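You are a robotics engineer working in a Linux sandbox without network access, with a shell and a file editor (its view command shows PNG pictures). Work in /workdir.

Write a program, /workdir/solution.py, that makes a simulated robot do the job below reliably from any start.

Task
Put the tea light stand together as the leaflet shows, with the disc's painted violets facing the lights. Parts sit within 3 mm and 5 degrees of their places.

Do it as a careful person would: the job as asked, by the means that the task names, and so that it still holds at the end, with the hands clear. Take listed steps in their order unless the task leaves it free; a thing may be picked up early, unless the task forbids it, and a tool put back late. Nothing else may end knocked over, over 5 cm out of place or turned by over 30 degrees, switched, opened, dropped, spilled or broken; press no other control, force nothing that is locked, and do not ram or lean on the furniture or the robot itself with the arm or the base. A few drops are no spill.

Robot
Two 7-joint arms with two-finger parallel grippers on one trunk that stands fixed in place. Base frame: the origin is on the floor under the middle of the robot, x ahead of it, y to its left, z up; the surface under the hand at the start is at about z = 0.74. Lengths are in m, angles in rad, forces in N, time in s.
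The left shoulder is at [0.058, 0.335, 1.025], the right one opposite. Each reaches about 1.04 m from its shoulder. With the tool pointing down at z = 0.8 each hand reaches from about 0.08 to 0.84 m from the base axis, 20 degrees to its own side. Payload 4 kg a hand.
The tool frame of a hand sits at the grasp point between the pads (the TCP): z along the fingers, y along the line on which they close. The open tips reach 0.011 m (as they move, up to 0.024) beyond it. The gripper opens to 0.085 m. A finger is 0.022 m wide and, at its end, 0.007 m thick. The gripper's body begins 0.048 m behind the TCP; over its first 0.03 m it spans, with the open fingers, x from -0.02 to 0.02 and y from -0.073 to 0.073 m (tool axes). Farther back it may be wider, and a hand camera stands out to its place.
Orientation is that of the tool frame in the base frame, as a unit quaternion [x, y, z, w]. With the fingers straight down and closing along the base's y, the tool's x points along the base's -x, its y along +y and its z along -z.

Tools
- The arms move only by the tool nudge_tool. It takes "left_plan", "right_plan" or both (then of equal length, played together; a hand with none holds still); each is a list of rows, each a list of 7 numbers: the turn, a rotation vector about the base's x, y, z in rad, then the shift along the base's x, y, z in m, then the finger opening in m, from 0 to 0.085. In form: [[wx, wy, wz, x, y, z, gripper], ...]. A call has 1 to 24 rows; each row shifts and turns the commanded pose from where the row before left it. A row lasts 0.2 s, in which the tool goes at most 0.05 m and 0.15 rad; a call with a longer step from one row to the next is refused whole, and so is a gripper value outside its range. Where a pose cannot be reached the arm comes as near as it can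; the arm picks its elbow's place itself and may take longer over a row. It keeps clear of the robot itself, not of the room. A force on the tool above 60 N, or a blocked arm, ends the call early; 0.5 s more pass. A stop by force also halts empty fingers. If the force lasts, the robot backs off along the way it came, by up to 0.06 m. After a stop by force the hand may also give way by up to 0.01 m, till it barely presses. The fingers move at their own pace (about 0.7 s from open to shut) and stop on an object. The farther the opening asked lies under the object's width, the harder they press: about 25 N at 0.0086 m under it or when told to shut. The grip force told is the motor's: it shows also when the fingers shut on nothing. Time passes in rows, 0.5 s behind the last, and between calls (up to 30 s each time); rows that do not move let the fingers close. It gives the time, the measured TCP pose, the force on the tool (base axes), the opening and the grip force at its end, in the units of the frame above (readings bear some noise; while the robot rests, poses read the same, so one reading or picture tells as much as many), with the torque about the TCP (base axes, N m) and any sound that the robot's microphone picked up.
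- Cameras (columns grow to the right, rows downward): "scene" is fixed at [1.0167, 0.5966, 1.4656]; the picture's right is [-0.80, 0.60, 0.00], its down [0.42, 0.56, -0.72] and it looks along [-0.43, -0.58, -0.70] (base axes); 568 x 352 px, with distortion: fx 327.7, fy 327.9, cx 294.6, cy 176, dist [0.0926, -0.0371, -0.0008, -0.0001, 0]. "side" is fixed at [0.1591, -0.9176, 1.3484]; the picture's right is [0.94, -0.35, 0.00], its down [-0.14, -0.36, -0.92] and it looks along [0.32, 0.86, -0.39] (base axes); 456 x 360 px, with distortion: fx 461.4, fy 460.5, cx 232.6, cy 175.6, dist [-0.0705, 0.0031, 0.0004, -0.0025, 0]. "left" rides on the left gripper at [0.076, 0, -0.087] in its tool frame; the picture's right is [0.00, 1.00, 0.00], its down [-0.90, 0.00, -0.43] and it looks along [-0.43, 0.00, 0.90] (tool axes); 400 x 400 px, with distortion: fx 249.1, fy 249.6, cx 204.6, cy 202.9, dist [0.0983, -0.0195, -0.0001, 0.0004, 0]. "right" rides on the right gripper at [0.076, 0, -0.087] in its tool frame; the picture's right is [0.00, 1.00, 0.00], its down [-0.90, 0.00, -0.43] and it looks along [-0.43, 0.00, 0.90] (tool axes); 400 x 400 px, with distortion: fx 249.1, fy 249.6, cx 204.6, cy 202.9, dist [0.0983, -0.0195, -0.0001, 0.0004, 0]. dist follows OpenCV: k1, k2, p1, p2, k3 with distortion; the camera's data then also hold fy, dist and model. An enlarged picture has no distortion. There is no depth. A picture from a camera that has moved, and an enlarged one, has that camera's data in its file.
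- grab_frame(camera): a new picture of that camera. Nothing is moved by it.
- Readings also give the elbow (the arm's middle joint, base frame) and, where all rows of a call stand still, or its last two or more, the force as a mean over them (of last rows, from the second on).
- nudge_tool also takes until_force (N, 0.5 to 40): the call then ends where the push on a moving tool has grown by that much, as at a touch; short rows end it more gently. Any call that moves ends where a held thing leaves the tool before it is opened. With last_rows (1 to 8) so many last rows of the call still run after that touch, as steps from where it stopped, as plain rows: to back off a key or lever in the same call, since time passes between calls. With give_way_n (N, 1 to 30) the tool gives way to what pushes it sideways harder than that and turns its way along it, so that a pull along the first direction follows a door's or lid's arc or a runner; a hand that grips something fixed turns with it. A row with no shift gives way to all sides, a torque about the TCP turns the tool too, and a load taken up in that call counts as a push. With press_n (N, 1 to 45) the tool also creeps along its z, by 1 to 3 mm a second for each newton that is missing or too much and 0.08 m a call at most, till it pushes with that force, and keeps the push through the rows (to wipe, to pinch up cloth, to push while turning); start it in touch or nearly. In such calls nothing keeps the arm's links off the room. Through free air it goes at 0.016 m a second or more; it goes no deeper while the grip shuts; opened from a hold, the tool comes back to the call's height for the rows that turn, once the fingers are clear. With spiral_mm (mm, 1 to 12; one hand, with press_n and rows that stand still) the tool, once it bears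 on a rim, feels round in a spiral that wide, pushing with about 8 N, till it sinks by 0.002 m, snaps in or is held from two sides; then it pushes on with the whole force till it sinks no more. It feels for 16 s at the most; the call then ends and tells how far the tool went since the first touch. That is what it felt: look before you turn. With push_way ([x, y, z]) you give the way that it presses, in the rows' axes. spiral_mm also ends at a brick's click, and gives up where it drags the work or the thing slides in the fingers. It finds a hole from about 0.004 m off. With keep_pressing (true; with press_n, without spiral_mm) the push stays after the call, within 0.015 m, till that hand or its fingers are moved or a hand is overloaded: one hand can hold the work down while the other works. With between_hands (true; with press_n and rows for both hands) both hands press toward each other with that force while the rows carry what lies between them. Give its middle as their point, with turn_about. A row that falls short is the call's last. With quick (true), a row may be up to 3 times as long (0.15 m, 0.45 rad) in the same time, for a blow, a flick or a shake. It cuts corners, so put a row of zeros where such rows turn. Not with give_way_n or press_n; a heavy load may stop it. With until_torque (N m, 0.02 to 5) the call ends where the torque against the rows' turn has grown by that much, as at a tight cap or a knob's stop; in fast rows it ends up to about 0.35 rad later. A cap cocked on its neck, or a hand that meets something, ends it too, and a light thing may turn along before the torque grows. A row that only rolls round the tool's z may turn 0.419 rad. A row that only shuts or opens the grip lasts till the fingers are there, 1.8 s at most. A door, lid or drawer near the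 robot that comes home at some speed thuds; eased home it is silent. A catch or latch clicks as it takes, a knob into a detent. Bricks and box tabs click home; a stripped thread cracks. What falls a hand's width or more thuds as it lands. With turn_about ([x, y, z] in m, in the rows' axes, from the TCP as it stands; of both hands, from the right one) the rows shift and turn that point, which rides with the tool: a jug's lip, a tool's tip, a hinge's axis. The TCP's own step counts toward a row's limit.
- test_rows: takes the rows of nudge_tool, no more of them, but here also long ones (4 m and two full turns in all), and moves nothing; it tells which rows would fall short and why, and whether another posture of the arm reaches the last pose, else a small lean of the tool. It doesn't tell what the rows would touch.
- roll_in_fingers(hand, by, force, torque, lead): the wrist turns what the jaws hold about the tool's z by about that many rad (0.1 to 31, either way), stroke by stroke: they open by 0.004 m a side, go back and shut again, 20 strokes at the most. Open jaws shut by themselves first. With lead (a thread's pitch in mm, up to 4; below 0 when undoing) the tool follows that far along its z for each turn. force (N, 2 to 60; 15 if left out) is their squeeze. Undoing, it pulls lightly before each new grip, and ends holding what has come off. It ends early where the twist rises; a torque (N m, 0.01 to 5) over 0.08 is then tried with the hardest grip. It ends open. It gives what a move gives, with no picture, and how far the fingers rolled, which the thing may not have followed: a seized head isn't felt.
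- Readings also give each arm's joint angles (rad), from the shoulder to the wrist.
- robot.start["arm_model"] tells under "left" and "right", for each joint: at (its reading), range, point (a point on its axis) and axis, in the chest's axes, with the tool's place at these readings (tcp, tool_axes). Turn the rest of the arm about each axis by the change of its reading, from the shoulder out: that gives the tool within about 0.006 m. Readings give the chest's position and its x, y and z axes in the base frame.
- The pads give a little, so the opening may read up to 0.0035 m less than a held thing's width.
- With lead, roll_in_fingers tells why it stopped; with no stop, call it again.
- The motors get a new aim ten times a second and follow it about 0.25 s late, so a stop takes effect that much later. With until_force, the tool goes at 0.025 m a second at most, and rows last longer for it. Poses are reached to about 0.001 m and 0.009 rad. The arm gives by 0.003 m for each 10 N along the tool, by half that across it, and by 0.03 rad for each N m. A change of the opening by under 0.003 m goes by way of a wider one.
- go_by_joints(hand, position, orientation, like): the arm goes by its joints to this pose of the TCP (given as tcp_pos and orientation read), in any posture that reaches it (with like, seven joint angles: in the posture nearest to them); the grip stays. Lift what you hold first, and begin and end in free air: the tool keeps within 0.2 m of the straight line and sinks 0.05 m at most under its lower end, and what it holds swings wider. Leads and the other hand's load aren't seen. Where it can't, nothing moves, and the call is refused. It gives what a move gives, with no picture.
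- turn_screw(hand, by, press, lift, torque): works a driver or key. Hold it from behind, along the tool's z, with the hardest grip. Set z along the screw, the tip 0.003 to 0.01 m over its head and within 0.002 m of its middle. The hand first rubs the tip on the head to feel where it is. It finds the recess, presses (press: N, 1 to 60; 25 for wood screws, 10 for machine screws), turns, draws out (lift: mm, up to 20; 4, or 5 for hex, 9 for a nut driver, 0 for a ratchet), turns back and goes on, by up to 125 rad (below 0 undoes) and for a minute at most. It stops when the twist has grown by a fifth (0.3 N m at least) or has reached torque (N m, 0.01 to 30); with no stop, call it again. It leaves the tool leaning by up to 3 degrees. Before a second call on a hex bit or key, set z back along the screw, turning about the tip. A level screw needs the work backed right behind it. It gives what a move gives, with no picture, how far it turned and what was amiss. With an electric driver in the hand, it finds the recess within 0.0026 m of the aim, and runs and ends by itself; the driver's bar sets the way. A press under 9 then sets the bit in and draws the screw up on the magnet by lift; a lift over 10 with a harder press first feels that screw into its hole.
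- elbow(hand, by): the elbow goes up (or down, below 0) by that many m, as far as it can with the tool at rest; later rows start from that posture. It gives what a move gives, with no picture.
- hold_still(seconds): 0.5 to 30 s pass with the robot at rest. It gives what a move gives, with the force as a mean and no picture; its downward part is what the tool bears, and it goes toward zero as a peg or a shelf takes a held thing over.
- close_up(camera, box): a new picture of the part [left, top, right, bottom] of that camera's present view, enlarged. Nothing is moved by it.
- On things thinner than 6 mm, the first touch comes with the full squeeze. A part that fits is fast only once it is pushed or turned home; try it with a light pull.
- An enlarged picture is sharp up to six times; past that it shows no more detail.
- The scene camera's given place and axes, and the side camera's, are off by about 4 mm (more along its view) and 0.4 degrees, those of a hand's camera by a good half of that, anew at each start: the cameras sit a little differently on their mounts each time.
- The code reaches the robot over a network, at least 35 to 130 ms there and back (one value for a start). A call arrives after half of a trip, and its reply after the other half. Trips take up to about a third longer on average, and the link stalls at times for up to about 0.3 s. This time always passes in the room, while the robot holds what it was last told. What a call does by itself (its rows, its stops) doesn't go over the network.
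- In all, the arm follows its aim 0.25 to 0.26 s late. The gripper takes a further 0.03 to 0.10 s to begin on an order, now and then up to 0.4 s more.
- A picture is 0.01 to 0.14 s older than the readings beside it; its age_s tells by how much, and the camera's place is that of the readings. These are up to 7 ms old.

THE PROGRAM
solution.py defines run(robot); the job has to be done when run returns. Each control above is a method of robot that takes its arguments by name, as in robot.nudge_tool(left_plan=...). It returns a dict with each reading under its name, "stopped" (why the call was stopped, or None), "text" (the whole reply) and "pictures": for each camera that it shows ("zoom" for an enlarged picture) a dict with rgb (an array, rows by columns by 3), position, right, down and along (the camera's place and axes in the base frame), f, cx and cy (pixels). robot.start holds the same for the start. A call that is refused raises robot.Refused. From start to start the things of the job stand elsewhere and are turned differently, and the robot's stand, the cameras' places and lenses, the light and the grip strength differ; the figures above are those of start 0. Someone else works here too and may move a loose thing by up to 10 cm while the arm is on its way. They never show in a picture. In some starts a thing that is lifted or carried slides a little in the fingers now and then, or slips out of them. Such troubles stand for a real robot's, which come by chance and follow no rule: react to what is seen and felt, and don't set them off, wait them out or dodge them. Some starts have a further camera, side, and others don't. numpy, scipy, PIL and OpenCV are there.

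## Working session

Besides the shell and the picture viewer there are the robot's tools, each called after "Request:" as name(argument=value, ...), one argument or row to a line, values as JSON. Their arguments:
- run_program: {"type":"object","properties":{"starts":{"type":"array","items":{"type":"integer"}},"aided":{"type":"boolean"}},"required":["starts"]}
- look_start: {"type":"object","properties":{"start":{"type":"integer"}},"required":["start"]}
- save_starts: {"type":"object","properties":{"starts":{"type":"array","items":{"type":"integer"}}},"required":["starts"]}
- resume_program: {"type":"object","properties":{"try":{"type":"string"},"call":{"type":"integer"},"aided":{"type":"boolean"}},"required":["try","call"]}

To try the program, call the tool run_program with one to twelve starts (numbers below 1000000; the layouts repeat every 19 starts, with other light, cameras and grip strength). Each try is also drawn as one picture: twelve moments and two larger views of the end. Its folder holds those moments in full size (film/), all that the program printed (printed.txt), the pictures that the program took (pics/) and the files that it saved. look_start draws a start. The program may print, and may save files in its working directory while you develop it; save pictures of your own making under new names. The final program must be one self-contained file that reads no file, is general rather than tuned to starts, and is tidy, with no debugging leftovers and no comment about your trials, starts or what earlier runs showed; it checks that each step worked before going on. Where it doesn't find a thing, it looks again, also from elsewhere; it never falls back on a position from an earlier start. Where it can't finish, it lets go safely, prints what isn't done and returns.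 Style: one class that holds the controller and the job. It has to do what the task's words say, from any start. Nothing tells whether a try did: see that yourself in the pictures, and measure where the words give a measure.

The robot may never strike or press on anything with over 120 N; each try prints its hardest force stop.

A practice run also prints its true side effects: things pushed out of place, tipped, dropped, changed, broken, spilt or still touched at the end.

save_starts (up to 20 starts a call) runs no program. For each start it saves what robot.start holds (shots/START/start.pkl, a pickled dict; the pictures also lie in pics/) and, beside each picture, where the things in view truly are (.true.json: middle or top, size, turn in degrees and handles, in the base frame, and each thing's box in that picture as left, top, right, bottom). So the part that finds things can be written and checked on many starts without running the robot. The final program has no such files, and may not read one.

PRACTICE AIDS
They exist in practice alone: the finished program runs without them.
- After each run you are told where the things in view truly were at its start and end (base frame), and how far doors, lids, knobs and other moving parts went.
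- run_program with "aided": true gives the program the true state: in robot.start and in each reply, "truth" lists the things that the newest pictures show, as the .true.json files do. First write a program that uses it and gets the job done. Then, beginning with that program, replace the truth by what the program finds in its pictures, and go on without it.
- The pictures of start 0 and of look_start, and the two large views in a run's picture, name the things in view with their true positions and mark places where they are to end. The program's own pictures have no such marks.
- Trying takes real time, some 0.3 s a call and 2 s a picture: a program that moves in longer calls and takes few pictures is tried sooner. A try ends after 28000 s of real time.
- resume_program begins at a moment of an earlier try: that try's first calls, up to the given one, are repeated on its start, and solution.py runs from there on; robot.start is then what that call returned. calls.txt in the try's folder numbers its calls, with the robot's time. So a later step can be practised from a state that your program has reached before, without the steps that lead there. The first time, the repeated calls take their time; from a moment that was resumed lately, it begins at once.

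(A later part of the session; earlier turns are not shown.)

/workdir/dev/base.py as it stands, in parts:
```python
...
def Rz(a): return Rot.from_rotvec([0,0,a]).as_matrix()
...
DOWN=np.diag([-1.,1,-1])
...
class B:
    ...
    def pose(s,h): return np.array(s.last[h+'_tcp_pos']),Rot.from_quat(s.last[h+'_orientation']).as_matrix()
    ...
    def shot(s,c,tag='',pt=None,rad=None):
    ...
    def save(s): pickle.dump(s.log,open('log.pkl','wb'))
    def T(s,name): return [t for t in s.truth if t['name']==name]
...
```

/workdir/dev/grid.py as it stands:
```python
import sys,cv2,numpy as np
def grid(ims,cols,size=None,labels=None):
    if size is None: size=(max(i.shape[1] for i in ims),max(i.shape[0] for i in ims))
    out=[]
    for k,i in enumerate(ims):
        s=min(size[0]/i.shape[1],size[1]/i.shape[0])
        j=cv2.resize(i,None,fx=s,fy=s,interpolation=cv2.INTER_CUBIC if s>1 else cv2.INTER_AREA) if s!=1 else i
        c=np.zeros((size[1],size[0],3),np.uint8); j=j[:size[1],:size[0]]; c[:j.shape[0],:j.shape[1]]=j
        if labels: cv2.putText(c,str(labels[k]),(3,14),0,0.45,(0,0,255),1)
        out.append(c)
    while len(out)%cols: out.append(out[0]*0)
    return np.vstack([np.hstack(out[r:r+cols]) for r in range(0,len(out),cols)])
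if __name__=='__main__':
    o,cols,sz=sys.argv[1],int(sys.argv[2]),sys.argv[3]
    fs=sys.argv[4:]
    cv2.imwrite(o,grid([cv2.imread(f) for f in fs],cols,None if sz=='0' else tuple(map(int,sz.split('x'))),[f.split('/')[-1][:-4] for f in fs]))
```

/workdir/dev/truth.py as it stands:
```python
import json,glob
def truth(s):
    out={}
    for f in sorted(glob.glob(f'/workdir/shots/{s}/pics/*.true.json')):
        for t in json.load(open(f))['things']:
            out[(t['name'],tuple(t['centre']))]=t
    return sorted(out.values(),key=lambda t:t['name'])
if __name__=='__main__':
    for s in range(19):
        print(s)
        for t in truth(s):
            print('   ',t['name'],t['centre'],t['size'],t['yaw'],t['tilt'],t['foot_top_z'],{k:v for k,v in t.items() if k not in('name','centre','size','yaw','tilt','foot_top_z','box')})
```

View /workdir/dev/a.png

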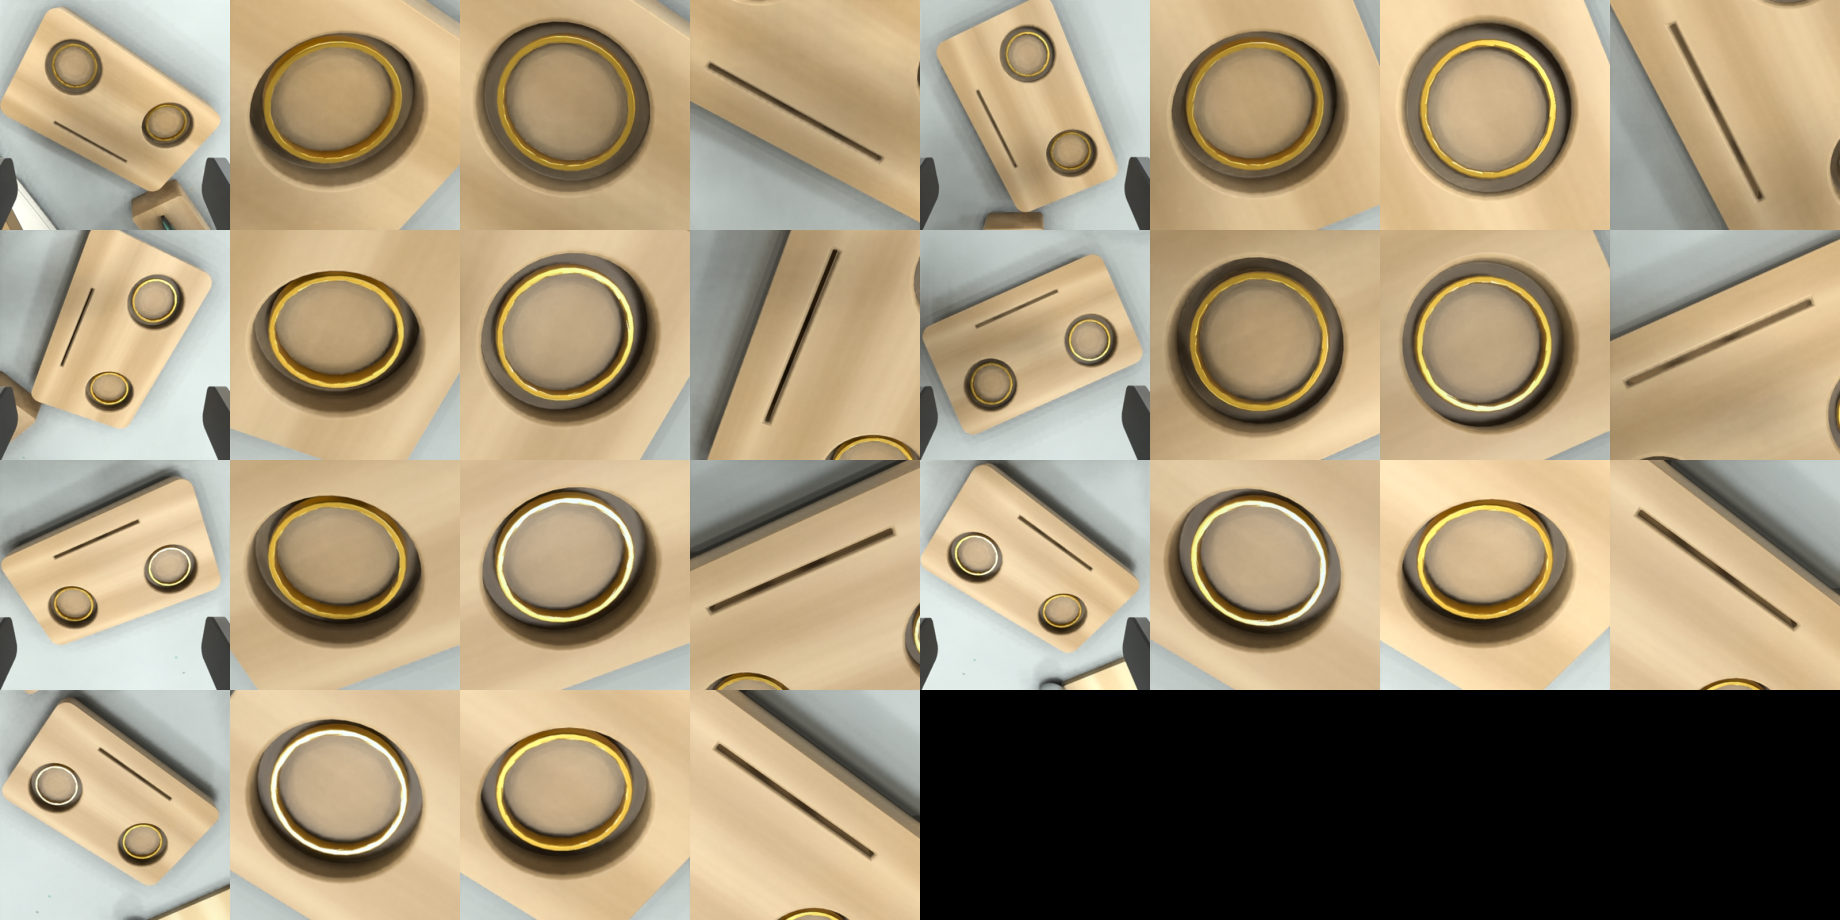

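Request:
save_starts(
  starts=[19,20,21,26,45,1000,5003,77777],
)

```text
shots/19: start.pkl, pics/000_scene.true.json, pics/000_right.true.json, pics/000_left.true.json, pics/000_side.true.json
shots/20: start.pkl, pics/000_scene.true.json, pics/000_right.true.json, pics/000_left.true.json, pics/000_side.true.json
shots/21: start.pkl, pics/000_scene.true.json, pics/000_right.true.json, pics/000_left.true.json, pics/000_side.true.json
shots/26: start.pkl, pics/000_scene.true.json, pics/000_right.true.json, pics/000_left.true.json, pics/000_side.true.json
shots/45: start.pkl, pics/000_scene.true.json, pics/000_right.true.json, pics/000_left.true.json, pics/000_side.true.json
shots/1000: start.pkl, pics/000_scene.true.json, pics/000_right.true.json, pics/000_left.true.json, pics/000_side.true.json
shots/5003: start.pkl, pics/000_scene.true.json, pics/000_right.true.json, pics/000_left.true.json, pics/000_side.true.json
shots/77777: start.pkl, pics/000_scene.true.json, pics/000_right.true.json, pics/000_left.true.json, pics/000_side.true.json
```

```bash
cd /workdir; cat > dev/t2.py <<'E'
import sys; sys.path.insert(0,'dev')
from base import *
from grid import grid
from truth import truth
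ims=[]
for s in [19, 20, 21, 26, 45, 1000, 5003, 77777]:
  d=pickle.load(open(f'shots/{s}/start.pkl','rb'))
  p=d['pictures']['left']
  same=[k for k in range(19) if [t['centre'] for t in truth(k) if t['name']=='tea light stand']==[t['centre'] for t in truth(s) if t['name']=='tea light stand']]
  print(s,s%19,same,list(d['pictures']),p['f'],p['fy'],p['cx'],p['cy'],p['dist'],p['rgb'].shape,d['pictures']['scene']['position'],d['pictures']['scene']['rgb'].shape,d['left_tcp_pos'])
  a={(t['name'],tuple(t['centre']),t['yaw']) for t in truth(s)};b={(t['name'],tuple(t['centre']),t['yaw']) for t in truth(s%19)}
  print('   ',a^b)
  ims+=[d['pictures'][c]['rgb'][:,:,::-1] for c in ('left','right')]
cv2.imwrite('dev/a.png',grid(ims,6,(300,300)))
E
python3 dev/t2.py
```

```text
19 0 [0] ['scene', 'right', 'left', 'side'] 249.1 249.6 204.6 202.9 [ 0.0983 -0.0195 -0.0001  0.0004  0.    ] (400, 400, 3) [0.482  0.6444 1.6087] (352, 568, 3) [0.501, 0.21, 1.0561]
    set()
20 1 [1] ['scene', 'right', 'left', 'side'] 249.1 249.6 204.6 202.9 [ 0.0983 -0.0195 -0.0001  0.0004  0.    ] (400, 400, 3) [0.8653 0.5073 1.4923] (352, 568, 3) [0.4947, 0.2247, 1.007]
    {('tea light leaflet', (0.82, 0.126, 0.873), -93.0)}
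21 2 [2] ['scene', 'right', 'left', 'side'] 249.1 249.6 204.6 202.9 [ 0.0983 -0.0195 -0.0001  0.0004  0.    ] (400, 400, 3) [0.7255 0.5664 1.6259] (352, 568, 3) [0.4731, 0.2674, 1.0624]
    {('tea light leaflet', (0.794, 0.144, 0.873), -90.0), ('glass chimney', (0.401, -0.018, 0.772), -35.0), ('glass chimney', (0.618, -0.156, 0.778), -75.0), ('glass chimney', (0.618, -0.155, 0.778), -75.0), ('glass chimney', (0.402, -0.018, 0.772), -35.0), ('tea light leaflet', (0.794, 0.143, 0.873), -90.0)}
26 7 [7] ['scene', 'right', 'left', 'side'] 249.1 249.6 204.6 202.9 [ 0.0983 -0.0195 -0.0001  0.0004  0.    ] (400, 400, 3) [ 0.0325 -0.2814  1.6065] (352, 568, 3) [0.5027, 0.2064, 1.0573]
    {('finished violet disc', (0.556, 0.315, 0.81), -90.0), ('tea light leaflet', (0.791, 0.151, 0.873), -98.0), ('tea light leaflet', (0.791, 0.152, 0.873), -98.0), ('finished violet disc', (0.555, 0.315, 0.81), -90.0), ('tea light', (0.565, -0.303, 0.751), 121.0), ('tea light', (0.566, -0.302, 0.751), 121.0)}
45 7 [7] ['scene', 'right', 'left', 'side'] 249.1 249.6 204.6 202.9 [ 0.0983 -0.0195 -0.0001  0.0004  0.    ] (400, 400, 3) [ 0.5115 -0.699   1.3911] (352, 568, 3) [0.5044, 0.2023, 1.0512]
    set()
1000 12 [12] ['scene', 'right', 'left', 'side'] 249.1 249.6 204.6 202.9 [ 0.0983 -0.0195 -0.0001  0.0004  0.    ] (400, 400, 3) [ 0.6933 -1.0995  1.8519] (352, 568, 3) [0.5022, 0.2064, 1.005]
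    {('tea light board', (0.663, -0.15, 0.744), -90.0), ('tea light leaflet', (0.842, 0.194, 0.873), -93.0)}
5003 6 [6] ['scene', 'right', 'left', 'side'] 249.1 249.6 204.6 202.9 [ 0.0983 -0.0195 -0.0001  0.0004  0.    ] (400, 400, 3) [ 0.8432 -0.622   1.5407] (352, 568, 3) [0.53, 0.1196, 1.0002]
    {('tea light leaflet', (0.901, 0.04, 0.873), -95.0)}
77777 10 [] ['scene', 'right', 'left', 'side'] 249.1 249.6 204.6 202.9 [ 0.0983 -0.0195 -0.0001  0.0004  0.    ] (400, 400, 3) [0.1007 0.6139 1.3861] (352, 568, 3) [0.4927, 0.2291, 1.0556]
    {('tea light stand', (0.606, 0.17, 0.755), -178.0), ('tea light stand', (0.606, 0.171, 0.755), -178.0), ('tea light', (0.617, 0.025, 0.757), -97.0), ('tea light', (0.617, 0.024, 0.757), -97.0)}
```

View /workdir/dev/a.png

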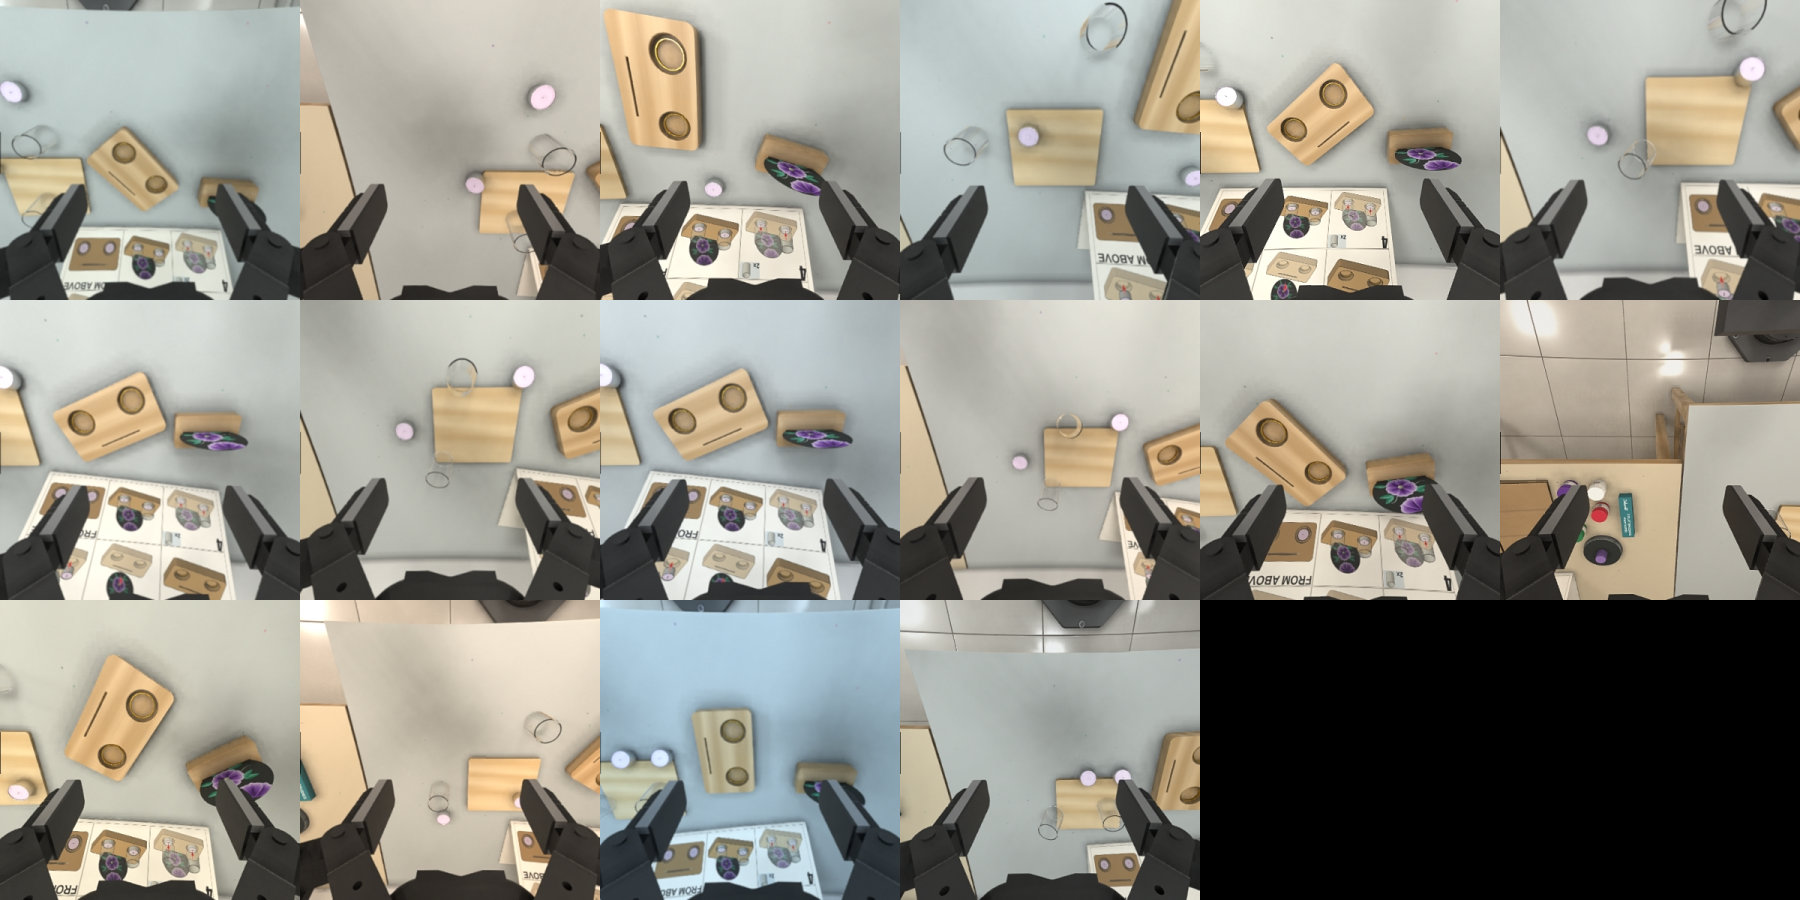

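```bash
cd /workdir; cat > dev/t3.py <<'E'
import sys; sys.path.insert(0,'dev')
from base import *
from grid import grid
from scipy.optimize import least_squares
from scipy.ndimage import gaussian_filter1d
L=pickle.load(open('runs/004_start7/log.pkl','rb'))
for p in L:
    p['R0']=np.array([p['right'],p['down'],p['along']]).T
    im=p['rgb'].astype(np.float32); p['g']=im.mean(2); p['c']=(im[...,0]-im[...,2])/(im.sum(2)+30)*600
names=['x','y','z','yaw','m0','m1','m2','m3','m4','m5','rx','ry','rr','rz','cr','cz','sy','sz','hx','hy','sl','fs','u0','v0']
x0=np.array([.535,.119,.77,np.radians(-66),0,0,0,0,0,0,.056,-.02,.021,-.004,.0275,-.001,.04,-.001,.1,.06,.0445,0,0,0])
def cam(p,x): return p['position']+p['R0']@x[4:7], p['R0']@Rot.from_rotvec(x[7:10]).as_matrix()
def proj(p,x,P):
    C,R=cam(p,x); v=(P@Rz(x[3]).T+x[:3]-C)@R
    return v[:,:2]/v[:,2:]*p['f']*(1+x[21])+[p['cx']+x[22],p['cy']+x[23]],v[:,2]
a=np.linspace(0,2*np.pi,48,endpoint=False); U=np.c_[np.cos(a),np.sin(a),0*a]; t=np.linspace(-1,1,20); o=t*0+1
def model(x):
    rx,ry,rr,rz,cr,cz,sy,sz,hx,hy,sl=x[10:21]; M=[]
    for s in(-1,1):
        M.append(([s*rx,ry,rz]+rr*U,U,'g','ridge',.0008)); M.append(([s*rx,ry,cz]+cr*U,U,'g','up',.0003))
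    M.append((np.c_[t*.04,o*sy,o*sz],np.c_[0*o,o,0*o],'g','valley',.0012))
    for s in(-1,1):
        M.append((np.c_[t*.085,o*hy*s,o*0],np.c_[0*o,o*s,0*o],'c','down',.0003))
        M.append((np.c_[o*hx*s,t*.045,o*0],np.c_[o*s,0*o,0*o],'c','down',.0003))
        M.append((np.c_[o*sl*s,sy+t*.0005,o*sz][::7],np.c_[o*s,0*o,0*o][::7],'g','up',.0003))
    return M
x=x0.copy()
for it,(rng,free) in enumerate([(.005,range(10)),(.003,range(10)),(.002,range(21)),(.0015,range(21)),(.001,range(21)),(.001,range(24))]):
    free=list(free); obs=[]
    for p in L:
        for k,(P,N,ch,kind,sig) in enumerate(model(x)):
            uv,z=proj(p,x,P); T=np.cross([0,0,1],N); tu=proj(p,x,P+1e-4*T)[0]-uv; n=np.c_[tu[:,1],-tu[:,0]]; n/=np.linalg.norm(n,axis=1)[:,None]
            n*=np.sign(((proj(p,x,P+1e-4*N)[0]-uv)*n).sum(1))[:,None]; sc=p['f']/z
            s=np.arange(-rng-3*sig,rng+3*sig,1e-4); q=(uv[:,None]+n[:,None]*s[None,:,None]*sc[:,None,None]).astype(np.float32)
            pr=cv2.remap(p[ch],q[...,0],q[...,1],cv2.INTER_LINEAR)
            r=gaussian_filter1d(pr,sig/1e-4,order=1 if kind in('up','down') else 2,axis=1)*(1 if kind in('up','valley') else -1)*(sig/1e-4)**(1 if kind in('up','down') else 2)
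            r[:,np.abs(s)>rng]=-1e9; j=r.argmax(1); ok=(r.max(1)>2)&(np.abs(s[j])<rng-1.5e-4)&(q>0).all((1,2))&(q<399).all((1,2))
            if ch=='c':
                C,_=cam(p,x); Cl=Rz(x[3]).T@(C-x[:3]); ok&=((Cl-P)*N).sum(1)<0
            if ok.any(): obs.append((p,k,ok,(uv+n*(s[j]*sc)[:,None])[ok],(n/sc[:,None])[ok]))
    def res(v,split=False):
        y=x.copy(); y[free]=v; M=model(y)
        r=[((proj(p,y,M[k][0][ok])[0]-q)*n).sum(1)*1e3 for p,k,ok,q,n in obs]
        return r if split else np.concatenate(r)
    so=least_squares(res,x[free],loss='cauchy',f_scale=max(.15,rng*150),x_scale='jac',max_nfev=12); x[free]=so.x
    print(it,len(so.fun),np.median(np.abs(so.fun)),{n:round(float(v*1e3),2) for n,v in zip(names,x)})
r=res(x[free],True)
for k in range(11):
    v=np.concatenate([e for e,o_ in zip(r,obs) if o_[1]==k]); print(k,len(v),np.median(np.abs(v)).round(3),v.std().round(3),np.round([e.mean() for e,o_ in zip(r,obs) if o_[1]==k and o_[0]['tag']=='cal'],2))
E
python3 dev/t3.py
```

```text
0 4446 0.6548810803332459 {'x': 536.28, 'y': 118.07, 'z': 769.77, 'yaw': -1149.64, 'm0': 1.84, 'm1': 0.76, 'm2': 0.74, 'm3': 2.36, 'm4': 2.95, 'm5': -1.08, 'rx': 56.0, 'ry': -20.0, 'rr': 21.0, 'rz': -4.0, 'cr': 27.5, 'cz': -1.0, 'sy': 40.0, 'sz': -1.0, 'hx': 100.0, 'hy': 60.0, 'sl': 44.5, 'fs': 0.0, 'u0': 0.0, 'v0': 0.0}
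1 4713 0.5834658223460604 {'x': 536.31, 'y': 117.9, 'z': 769.48, 'yaw': -1149.05, 'm0': 1.54, 'm1': 0.93, 'm2': 1.57, 'm3': 3.11, 'm4': 4.13, 'm5': -2.38, 'rx': 56.0, 'ry': -20.0, 'rr': 21.0, 'rz': -4.0, 'cr': 27.5, 'cz': -1.0, 'sy': 40.0, 'sz': -1.0, 'hx': 100.0, 'hy': 60.0, 'sl': 44.5, 'fs': 0.0, 'u0': 0.0, 'v0': 0.0}
2 4687 0.13465118881589824 {'x': 536.53, 'y': 118.08, 'z': 769.01, 'yaw': -1149.2, 'm0': 2.2, 'm1': 0.67, 'm2': 1.75, 'm3': 2.42, 'm4': 1.82, 'm5': -1.48, 'rx': 56.04, 'ry': -20.29, 'rr': 20.62, 'rz': -6.09, 'cr': 26.84, 'cz': -0.03, 'sy': 39.67, 'sz': 0.37, 'hx': 100.51, 'hy': 60.63, 'sl': 44.94, 'fs': 0.0, 'u0': 0.0, 'v0': 0.0}
3 4653 0.11003585744207833 {'x': 536.53, 'y': 118.07, 'z': 769.05, 'yaw': -1149.08, 'm0': 2.22, 'm1': 0.65, 'm2': 1.72, 'm3': 2.38, 'm4': 1.79, 'm5': -1.63, 'rx': 56.04, 'ry': -20.29, 'rr': 20.63, 'rz': -6.16, 'cr': 26.84, 'cz': -0.1, 'sy': 39.68, 'sz': 0.35, 'hx': 100.5, 'hy': 60.62, 'sl': 44.94, 'fs': 0.0, 'u0': 0.0, 'v0': 0.0}
4 4678 0.1073198236179593 {'x': 536.53, 'y': 118.06, 'z': 769.07, 'yaw': -1149.13, 'm0': 2.21, 'm1': 0.61, 'm2': 1.72, 'm3': 2.26, 'm4': 1.86, 'm5': -1.56, 'rx': 56.04, 'ry': -20.29, 'rr': 20.63, 'rz': -6.19, 'cr': 26.85, 'cz': -0.13, 'sy': 39.67, 'sz': 0.34, 'hx': 100.47, 'hy': 60.61, 'sl': 44.94, 'fs': 0.0, 'u0': 0.0, 'v0': 0.0}
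5 4677 0.10912432595834588 {'x': 536.5, 'y': 118.06, 'z': 769.47, 'yaw': -1150.16, 'm0': 2.31, 'm1': 0.59, 'm2': 1.7, 'm3': 2.73, 'm4': 1.02, 'm5': -0.72, 'rx': 56.98, 'ry': -20.58, 'rr': 20.98, 'rz': -6.67, 'cr': 27.3, 'cz': -0.56, 'sy': 40.37, 'sz': -0.1, 'hx': 102.0, 'hy': 61.46, 'sl': 45.67, 'fs': -16.28, 'u0': -430.43, 'v0': -352.54}
0 880 0.129 0.24 [ 0.02 -0.04 -0.05  0.03  0.   -0.01  0.   -0.04 -0.01]
1 872 0.111 0.203 [0.07 0.09 0.09 0.06 0.   0.08 0.04 0.03 0.03]
2 862 0.105 0.186 [ 0.01 -0.   -0.07  0.05  0.05  0.01  0.03 -0.01  0.  ]
3 875 0.108 0.238 [-0.04 -0.03  0.06  0.18  0.09  0.    0.08 -0.06 -0.02]
4 360 0.084 0.12 [-0.01 -0.21  0.02  0.02 -0.12 -0.11  0.23  0.07  0.06]
5 176 0.073 0.131 [-0.05  0.08  0.07  0.04 -0.02 -0.12 -0.06]
6 174 0.187 0.282 [ 0.13 -0.54  0.04  0.07 -0.07 -0.18  0.29 -0.11]
7 48 0.19 0.354 [ 0.1  -0.59 -0.51 -0.93  0.22  0.52 -0.32 -0.13]
8 200 0.151 0.247 [-0.31 -0.06 -0.   -0.03 -0.21 -0.39]
9 176 0.085 0.131 [-0.19 -0.06  0.12  0.1  -0.02 -0.08 -0.06  0.06]
10 54 0.081 0.16 [-0.07  0.24  0.05 -0.01 -0.21 -0.03 -0.17  0.14  0.17]
```

```bash
cd /workdir; cat >> dev/base.py <<'E'
SIDE={'left':1,'right':-1}
def SH(h): return np.array([0.058,0.335*SIDE[h],1.025])
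def tiltvec(axis):
    c=np.cross([0,0,1.],axis); n=np.linalg.norm(c)
    return c/max(n,1e-9)*np.arctan2(n,axis[2])
def tool(yaw,tv=(0,0,0)): return Rot.from_rotvec(tv).as_matrix()@Rz(yaw)@DOWN
def split(R):
    tv=tiltvec(-R[:,2]); M=Rot.from_rotvec(-tv).as_matrix()@R@DOWN
    return np.arctan2(M[1,0],M[0,0]),tv
def wrist(h,p,R): return np.array(p)-0.31*R[:,2]-SH(h)
def plan(s,h,p,R,n=None):
    p0,R0=s.pose(h); y0,t0=split(R0); y1,t1=split(R); p=np.array(p)
    w0,w1=wrist(h,p0,R0),wrist(h,p,R)
    mid=y0+SIDE[h]*s.last[h+'_joint angles'][6]+np.arctan2(w1[1],w1[0])-np.arctan2(w0[1],w0[0])
    y1=mid+(y1-mid+np.pi)%(2*np.pi)-np.pi
    m=int(max(1,np.ceil(np.linalg.norm(p-p0)/.045),np.ceil((abs(y1-y0)+np.linalg.norm(t1-t0))/.14)))
    if n is None: return m
    Rs=[tool(y0+(y1-y0)*k/n,t0+(t1-t0)*k/n) for k in range(n+1)]
    return [[*map(float,Rot.from_matrix(Rs[k+1]@Rs[k].T).as_rotvec()),*map(float,(p-p0)/n),s.grip[h]] for k in range(n)]
def go(s,**g):
    n=max(plan(s,h,*v) for h,v in g.items()); P={h:plan(s,h,*v,n) for h,v in g.items()}
    for i in range(0,n,24):
        s.last=s.r.nudge_tool(**{h+'_plan':v[i:i+24] for h,v in P.items()})
        if s.last['stopped']: print('stopped',s.last['stopped']); break
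    for h,(p,R) in g.items():
        p1,R1=s.pose(h); e=np.linalg.norm(p1-p); a=Rot.from_matrix(R1@R.T).magnitude()
        if e>.004 or a>.03: print('short',h,np.array(p),split(R),e,a,s.last[h+'_joint angles'])
def tile(s,h,tag,box):
    r=s.r.close_up(camera=h,box=box); p=dict(r['pictures']['zoom']); p.update(tag=tag,cam=h,truth=r.get('truth'),box=box,width=s.last[h+'_width']); p['tcp'],p['R']=s.pose(h); s.log.append(p); return p
B.go=go; B.tile=tile
def lean(h,p,yaw):
    d=np.array(p)-SH(h); d[2]=0; d/=np.linalg.norm(d)
    for a in np.arange(0,.8,.05):
        R=tool(yaw,np.cross([0,0,1.],-d)*a)
        if np.linalg.norm(wrist(h,p,R))<.70: break
    return R
E
cat dev/base.py > solution.py; cat >> solution.py <<'E'
def run(robot):
    b=B(robot); t0=time.time(); T={}
    for yl,yr in [(.20,-.20),(.36,-.04),(.04,-.36)]:
        b.go(left=([.55,yl,1.07],tool(np.pi/2)),right=([.55,yr,1.07],tool(-np.pi/2)))
        for h in SIDE:
            for box in ([0,20,220,240],[180,20,400,240]): b.tile(h,'survey',box)
            if yl==.2:
                b.tile(h,'full',[0,0,400,400])
            if yl!=.36:
                for box in ([20,230,150,360],[255,230,385,360]): b.tile(h,'finger',box)
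    b.truth=max([p['truth'] for p in b.log]+[b.truth],key=len)
    park={h:([.36,.42*SIDE[h],1.07],tool(SIDE[h]*np.pi/2*1.3)) for h in SIDE}
    b.go(right=park['right'])
    st=b.T('tea light stand')[0]; c=np.array(st['centre']); c[2]=0.77
    az=np.arctan2(*(c-SH('left'))[1::-1])
    for th in (1.2,3.14,5.1):
        b.go(left=(c+[0,0,.16],lean('left',c+[0,0,.16],az+th))); b.shot('left','stand',c,.115)
    d=b.T('finished violet disc')[0]; c=np.array(d['centre']); y=np.radians(d['yaw']); n=Rz(y)@[0,-1,0]
    b.go(left=(c+[0,0,.11],tool(y))); b.shot('left','disc',c+[0,0,.02],.07)
    for dy in (0,np.pi):
        b.go(left=(c+[0,0,.12]+.13*n,tool(y+dy))); b.shot('left','disc',c,.085)
    cur='left'
    parts=b.T('tea light')+b.T('glass chimney')
    for t in sorted(parts,key=lambda t:-t['centre'][1]):
        c=np.array(t['centre']); h='left' if c[1]>0 else 'right'
        if h!=cur: b.go(**{cur:park[cur]}); cur=h
        az=np.arctan2(*(c-SH(h))[1::-1]); p=np.array([c[0],c[1],.91])
        if c[0]>.72: p[0]=.72
        for th in (1.4,3.0):
            b.go(**{h:(p,lean(h,p,az+SIDE[h]*th))})
            try: b.shot(h,t['name'],c,.05 if 'light' in t['name'] else .06)['part']=t
            except Exception as e: print(e)
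    print('t',time.time()-t0)
    b.save()
E
```

```text
(no output)
```

Request:
run_program(
  starts=[77777,45,1000,2],
  aided=true,
)

```text
start 77777: the program ran to its end; ended at 60 s after 55 calls; force stops 0; side effects: none; picture: runs/006_start77777/film.png
truly, at the start (base frame, m): tea light stand middle [0.606, 0.171, 0.755], turned -178.0 degrees; finished violet disc middle [0.672, 0.401, 0.81], turned -92.0 degrees; tea light middle [0.617, 0.025, 0.757], turned -97.0 degrees; glass chimney middle [0.711, 0.001, 0.781], turned 20.0 degrees; tea light middle [0.62, -0.058, 0.757], turned 145.0 degrees; glass chimney middle [0.745, -0.148, 0.779], turned -158.0 degrees; violet disc holder middle [0.674, 0.401, 0.756], turned -92.0 degrees; tea light board middle [0.715, -0.044, 0.744], turned -88.0 degrees
truly, at the end (base frame, m): tea light stand middle [0.606, 0.171, 0.755], turned -178.0 degrees; finished violet disc middle [0.672, 0.401, 0.81], turned -92.0 degrees; tea light middle [0.617, 0.025, 0.757], turned -97.0 degrees; glass chimney middle [0.711, 0.001, 0.781], turned 20.0 degrees; tea light middle [0.62, -0.058, 0.757], turned 145.0 degrees; glass chimney middle [0.745, -0.148, 0.779], turned -158.0 degrees; tea light board middle [0.715, -0.044, 0.744], turned -88.0 degrees; tea light leaflet middle [0.943, 0.179, 0.873], turned -84.0 degrees; violet disc holder middle [0.674, 0.401, 0.756], turned -92.0 degrees
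short left [0.55 0.04 1.07] (np.float64(1.5707963267948963), array([ 0., -0.,  0.])) 0.004583666654546337 0.007212160412078157 [0.394, 0.66, -0.325, 0.871, 0.195, 1.632, 0.923]
t 83.9407970905304

start 45: the program ran to its end; ended at 54 s after 55 calls; force stops 0; side effects: none; picture: runs/006_start45/film.png
truly, at the start (base frame, m): tea light stand middle [0.535, 0.119, 0.755], turned -66.0 degrees; finished violet disc middle [0.555, 0.315, 0.81], turned -90.0 degrees; tea light middle [0.461, -0.066, 0.755], turned -150.0 degrees; glass chimney middle [0.649, -0.227, 0.779], turned 165.0 degrees; tea light middle [0.566, -0.302, 0.751], turned 121.0 degrees; glass chimney middle [0.46, -0.183, 0.778], turned -168.0 degrees; violet disc holder middle [0.558, 0.315, 0.756], turned -90.0 degrees; tea light leaflet middle [0.791, 0.152, 0.873], turned -98.0 degrees; tea light board middle [0.563, -0.15, 0.744], turned -90.0 degrees
truly, at the end (base frame, m): tea light stand middle [0.535, 0.119, 0.755], turned -66.0 degrees; finished violet disc middle [0.555, 0.315, 0.81], turned -90.0 degrees; tea light middle [0.461, -0.066, 0.755], turned -150.0 degrees; glass chimney middle [0.649, -0.227, 0.779], turned 165.0 degrees; tea light middle [0.566, -0.302, 0.751], turned 121.0 degrees; glass chimney middle [0.46, -0.183, 0.778], turned -168.0 degrees; tea light board middle [0.563, -0.15, 0.744], turned -90.0 degrees; violet disc holder middle [0.558, 0.315, 0.756], turned -90.0 degrees; brush box middle [0.52, -0.673, 0.75], turned 1.0 degrees
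t 74.60413479804993

start 1000: the program ran to its end; ended at 59 s after 56 calls; force stops 0; side effects: none; picture: runs/006_start1000/film.png
truly, at the start (base frame, m): tea light stand middle [0.597, 0.084, 0.755], turned -139.0 degrees; finished violet disc middle [0.636, 0.3, 0.81], turned -81.0 degrees; tea light middle [0.699, -0.281, 0.751], turned -72.0 degrees; glass chimney middle [0.618, -0.266, 0.777], turned -11.0 degrees; tea light middle [0.484, -0.122, 0.751], turned 169.0 degrees; glass chimney middle [0.789, -0.179, 0.772], turned 129.0 degrees; violet disc holder middle [0.638, 0.301, 0.756], turned -81.0 degrees; tea light leaflet middle [0.842, 0.194, 0.873], turned -93.0 degrees
truly, at the end (base frame, m): tea light stand middle [0.597, 0.084, 0.755], turned -139.0 degrees; finished violet disc middle [0.636, 0.3, 0.81], turned -81.0 degrees; tea light middle [0.699, -0.281, 0.751], turned -72.0 degrees; glass chimney middle [0.618, -0.266, 0.777], turned -11.0 degrees; tea light middle [0.484, -0.122, 0.751], turned 169.0 degrees; glass chimney middle [0.789, -0.179, 0.772], turned 129.0 degrees; tea light board middle [0.663, -0.15, 0.744], turned -90.0 degrees; violet disc holder middle [0.638, 0.301, 0.756], turned -81.0 degrees
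short left [0.55 0.04 1.07] (np.float64(1.5707963267948963), array([ 0., -0.,  0.])) 0.00520864665724218 0.010393780867354145 [0.401, 0.684, -0.323, 0.84, 0.209, 1.649, 0.927]
short right [ 0.55 -0.36  1.07] (np.float64(-1.5707963267948963), array([ 0., -0.,  0.])) 0.006496922348312252 0.013116669783461675 [-0.585, 0.593, -0.983, 1.194, 0.473, 1.583, 1.272]
short right [ 0.36 -0.42  1.07] (np.float64(-2.0420352248333655), array([ 0., -0.,  0.])) 0.005654201977290919 0.0046369760000335904 [-1.251, 0.075, -1.018, 1.761, 0.07, 1.34, 1.318]
short left [0.636 0.3   0.92 ] (np.float64(-1.413716694115407), array([ 0., -0.,  0.])) 0.004382921400162249 0.007339079226986318 [0.279, 0.759, 0.456, 1.206, -0.326, 1.253, -1.557]
short right [ 0.484 -0.122  0.91 ] (np.float64(-0.9363523909991937), array([ 0., -0.,  0.])) 0.007247758274114753 0.007278526595966595 [-0.14, 0.733, -1.014, 1.602, 0.665, 1.178, 1.187]
t 83.29221367835999

start 2: the program ran to its end; ended at 61 s after 55 calls; force stops 0; side effects: none; picture: runs/006_start2/film.png
truly, at the start (base frame, m): tea light stand middle [0.512, 0.199, 0.755], turned -50.0 degrees; finished violet disc middle [0.571, 0.412, 0.81], turned -87.0 degrees; tea light middle [0.472, 0.026, 0.758], turned 19.0 degrees; glass chimney middle [0.618, -0.155, 0.778], turned -75.0 degrees; tea light middle [0.579, -0.232, 0.751], turned 36.0 degrees; glass chimney middle [0.402, -0.018, 0.772], turned -35.0 degrees; tea light board middle [0.563, -0.05, 0.744], turned -90.0 degrees; violet disc holder middle [0.574, 0.412, 0.756], turned -87.0 degrees; tea light leaflet middle [0.794, 0.144, 0.873], turned -90.0 degrees
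truly, at the end (base frame, m): tea light stand middle [0.512, 0.199, 0.755], turned -50.0 degrees; finished violet disc middle [0.571, 0.412, 0.81], turned -87.0 degrees; tea light middle [0.472, 0.026, 0.758], turned 19.0 degrees; glass chimney middle [0.618, -0.155, 0.778], turned -75.0 degrees; tea light middle [0.579, -0.232, 0.751], turned 36.0 degrees; glass chimney middle [0.402, -0.018, 0.772], turned -35.0 degrees; tea light board middle [0.563, -0.05, 0.744], turned -90.0 degrees; brush box middle [0.52, -0.573, 0.75], turned 1.0 degrees; violet disc holder middle [0.574, 0.412, 0.756], turned -87.0 degrees; tea light leaflet middle [0.794, 0.144, 0.873], turned -90.0 degrees
short left [0.55 0.04 1.07] (np.float64(1.5707963267948963), array([ 0., -0.,  0.])) 0.0065741919655574466 0.006000888197200851 [0.288, 0.702, -0.606, 0.86, 0.384, 1.667, 0.834]
short right [ 0.55 -0.36  1.07] (np.float64(-1.5707963267948963), array([ 0., -0.,  0.])) 0.005721013896155157 0.005292289467665074 [-0.237, 0.449, -0.309, 1.223, 0.136, 1.489, 1.518]
short right [ 0.36 -0.42  1.07] (np.float64(-2.0420352248333655), array([ 0., -0.,  0.])) 0.00514003891035857 0.0040262895977481675 [-0.48, 0.024, -0.171, 1.761, 0.0, 1.354, 1.408]
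short left [0.472 0.026 0.91 ] (np.float64(2.358821767400478), array([ 0., -0.,  0.])) 0.0049101934788764005 0.0067614206118457474 [0.482, 0.625, -0.255, 1.475, 0.168, 1.068, 0.014]
t 82.59327030181885
```

```bash
cd /workdir; ls runs; cat > dev/show.py <<'E'
import sys,pickle,cv2,glob
sys.path.insert(0,'/workdir/dev')
from grid import grid
L=pickle.load(open(glob.glob(f'/workdir/runs/{sys.argv[1]}*/log.pkl')[0],'rb'))
sel=eval(sys.argv[2]) if len(sys.argv)>2 and sys.argv[2] else range(len(L)); sz=int(sys.argv[3]) if len(sys.argv)>3 else 200
sel=[i for i in sel if i<len(L)]
cv2.imwrite('/workdir/dev/a.png',grid([L[i]['rgb'][:,:,::-1] for i in sel],min(len(sel),1600//sz),(sz,sz),[f"{i} {L[i]['tag']}" for i in sel]))
E
python3 dev/show.py '*_start77777'
```

```text
002_start7
003_start7
004_start7
006_start1000
006_start2
006_start45
006_start77777
```

View /workdir/dev/a.png

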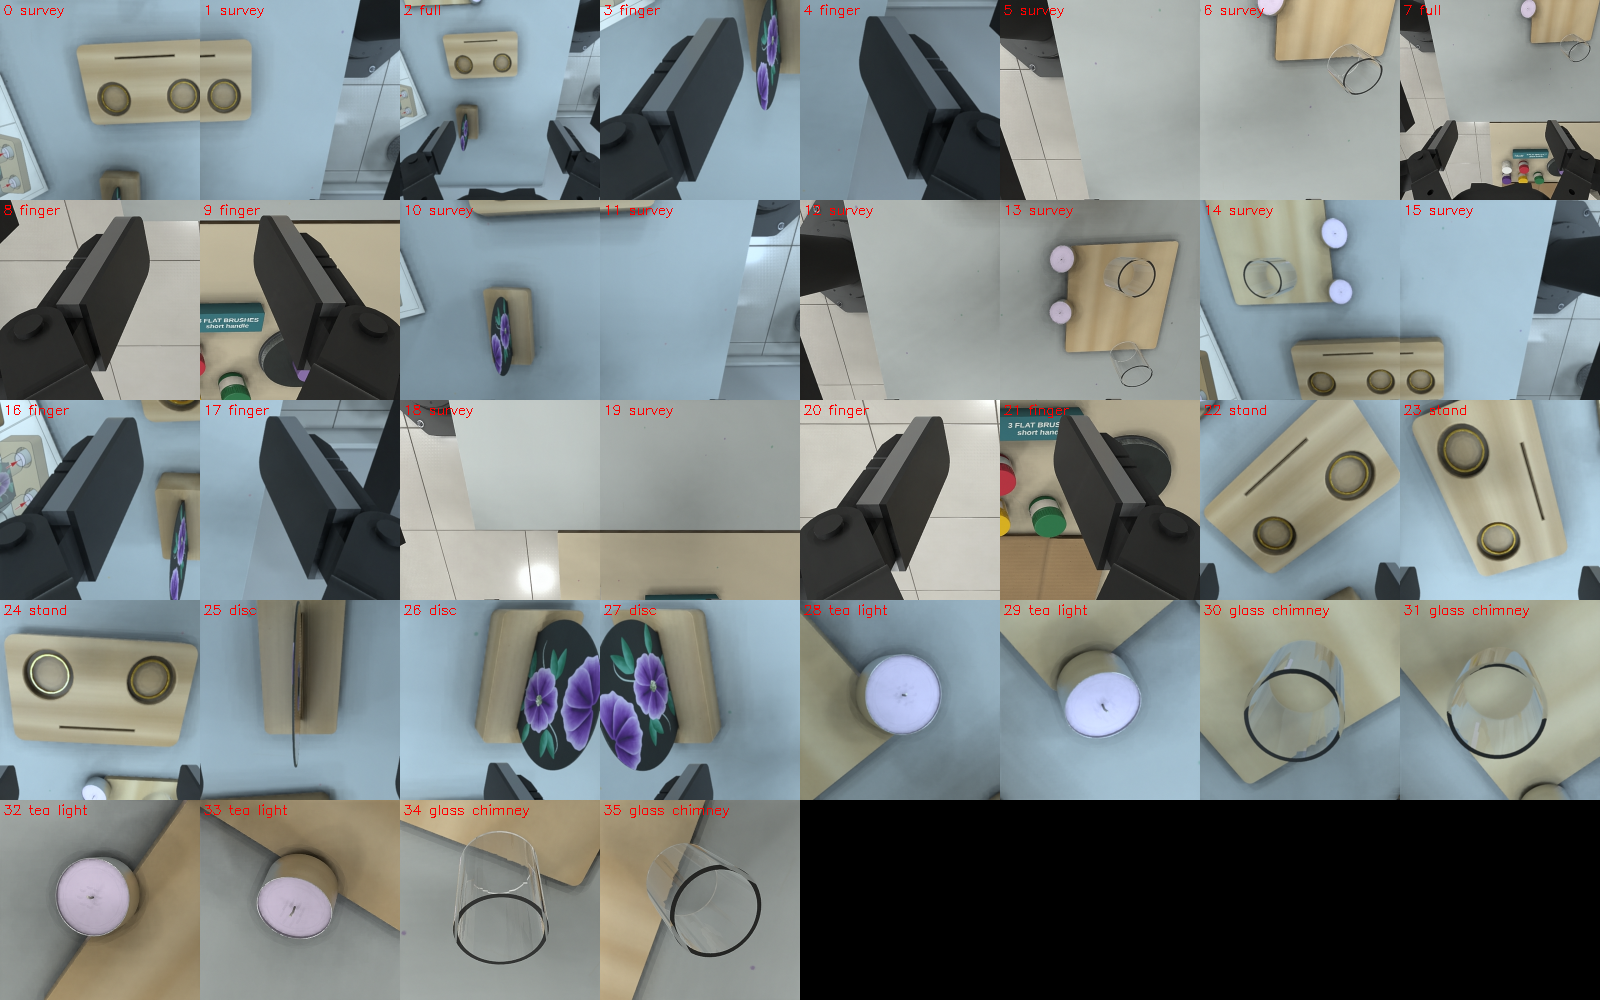

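```bash
cd /workdir; python3 - <<'E'
import re
s=open('dev/base.py').read()
s=s.replace("P={h:plan(s,h,*v,n) for h,v in g.items()}\n    for i in range(0,n,24):","P={h:plan(s,h,*v,n)+[[0]*6+[s.grip[h]]]*3 for h,v in g.items()}\n    for i in range(0,n+3,24):")
open('dev/base.py','w').write(s)
t=open('solution.py').read(); t=t[t.index('def run(robot)'):].replace("    print('t',time.time()-t0)\n","").replace("b.shot('left','disc',c,.085)","b.shot('left','disc',c+[0,0,.01],.095)")
open('dev/collect.py','w').write(t)
open('solution.py','w').write(s+t)
E
```

```text
(no output)
```

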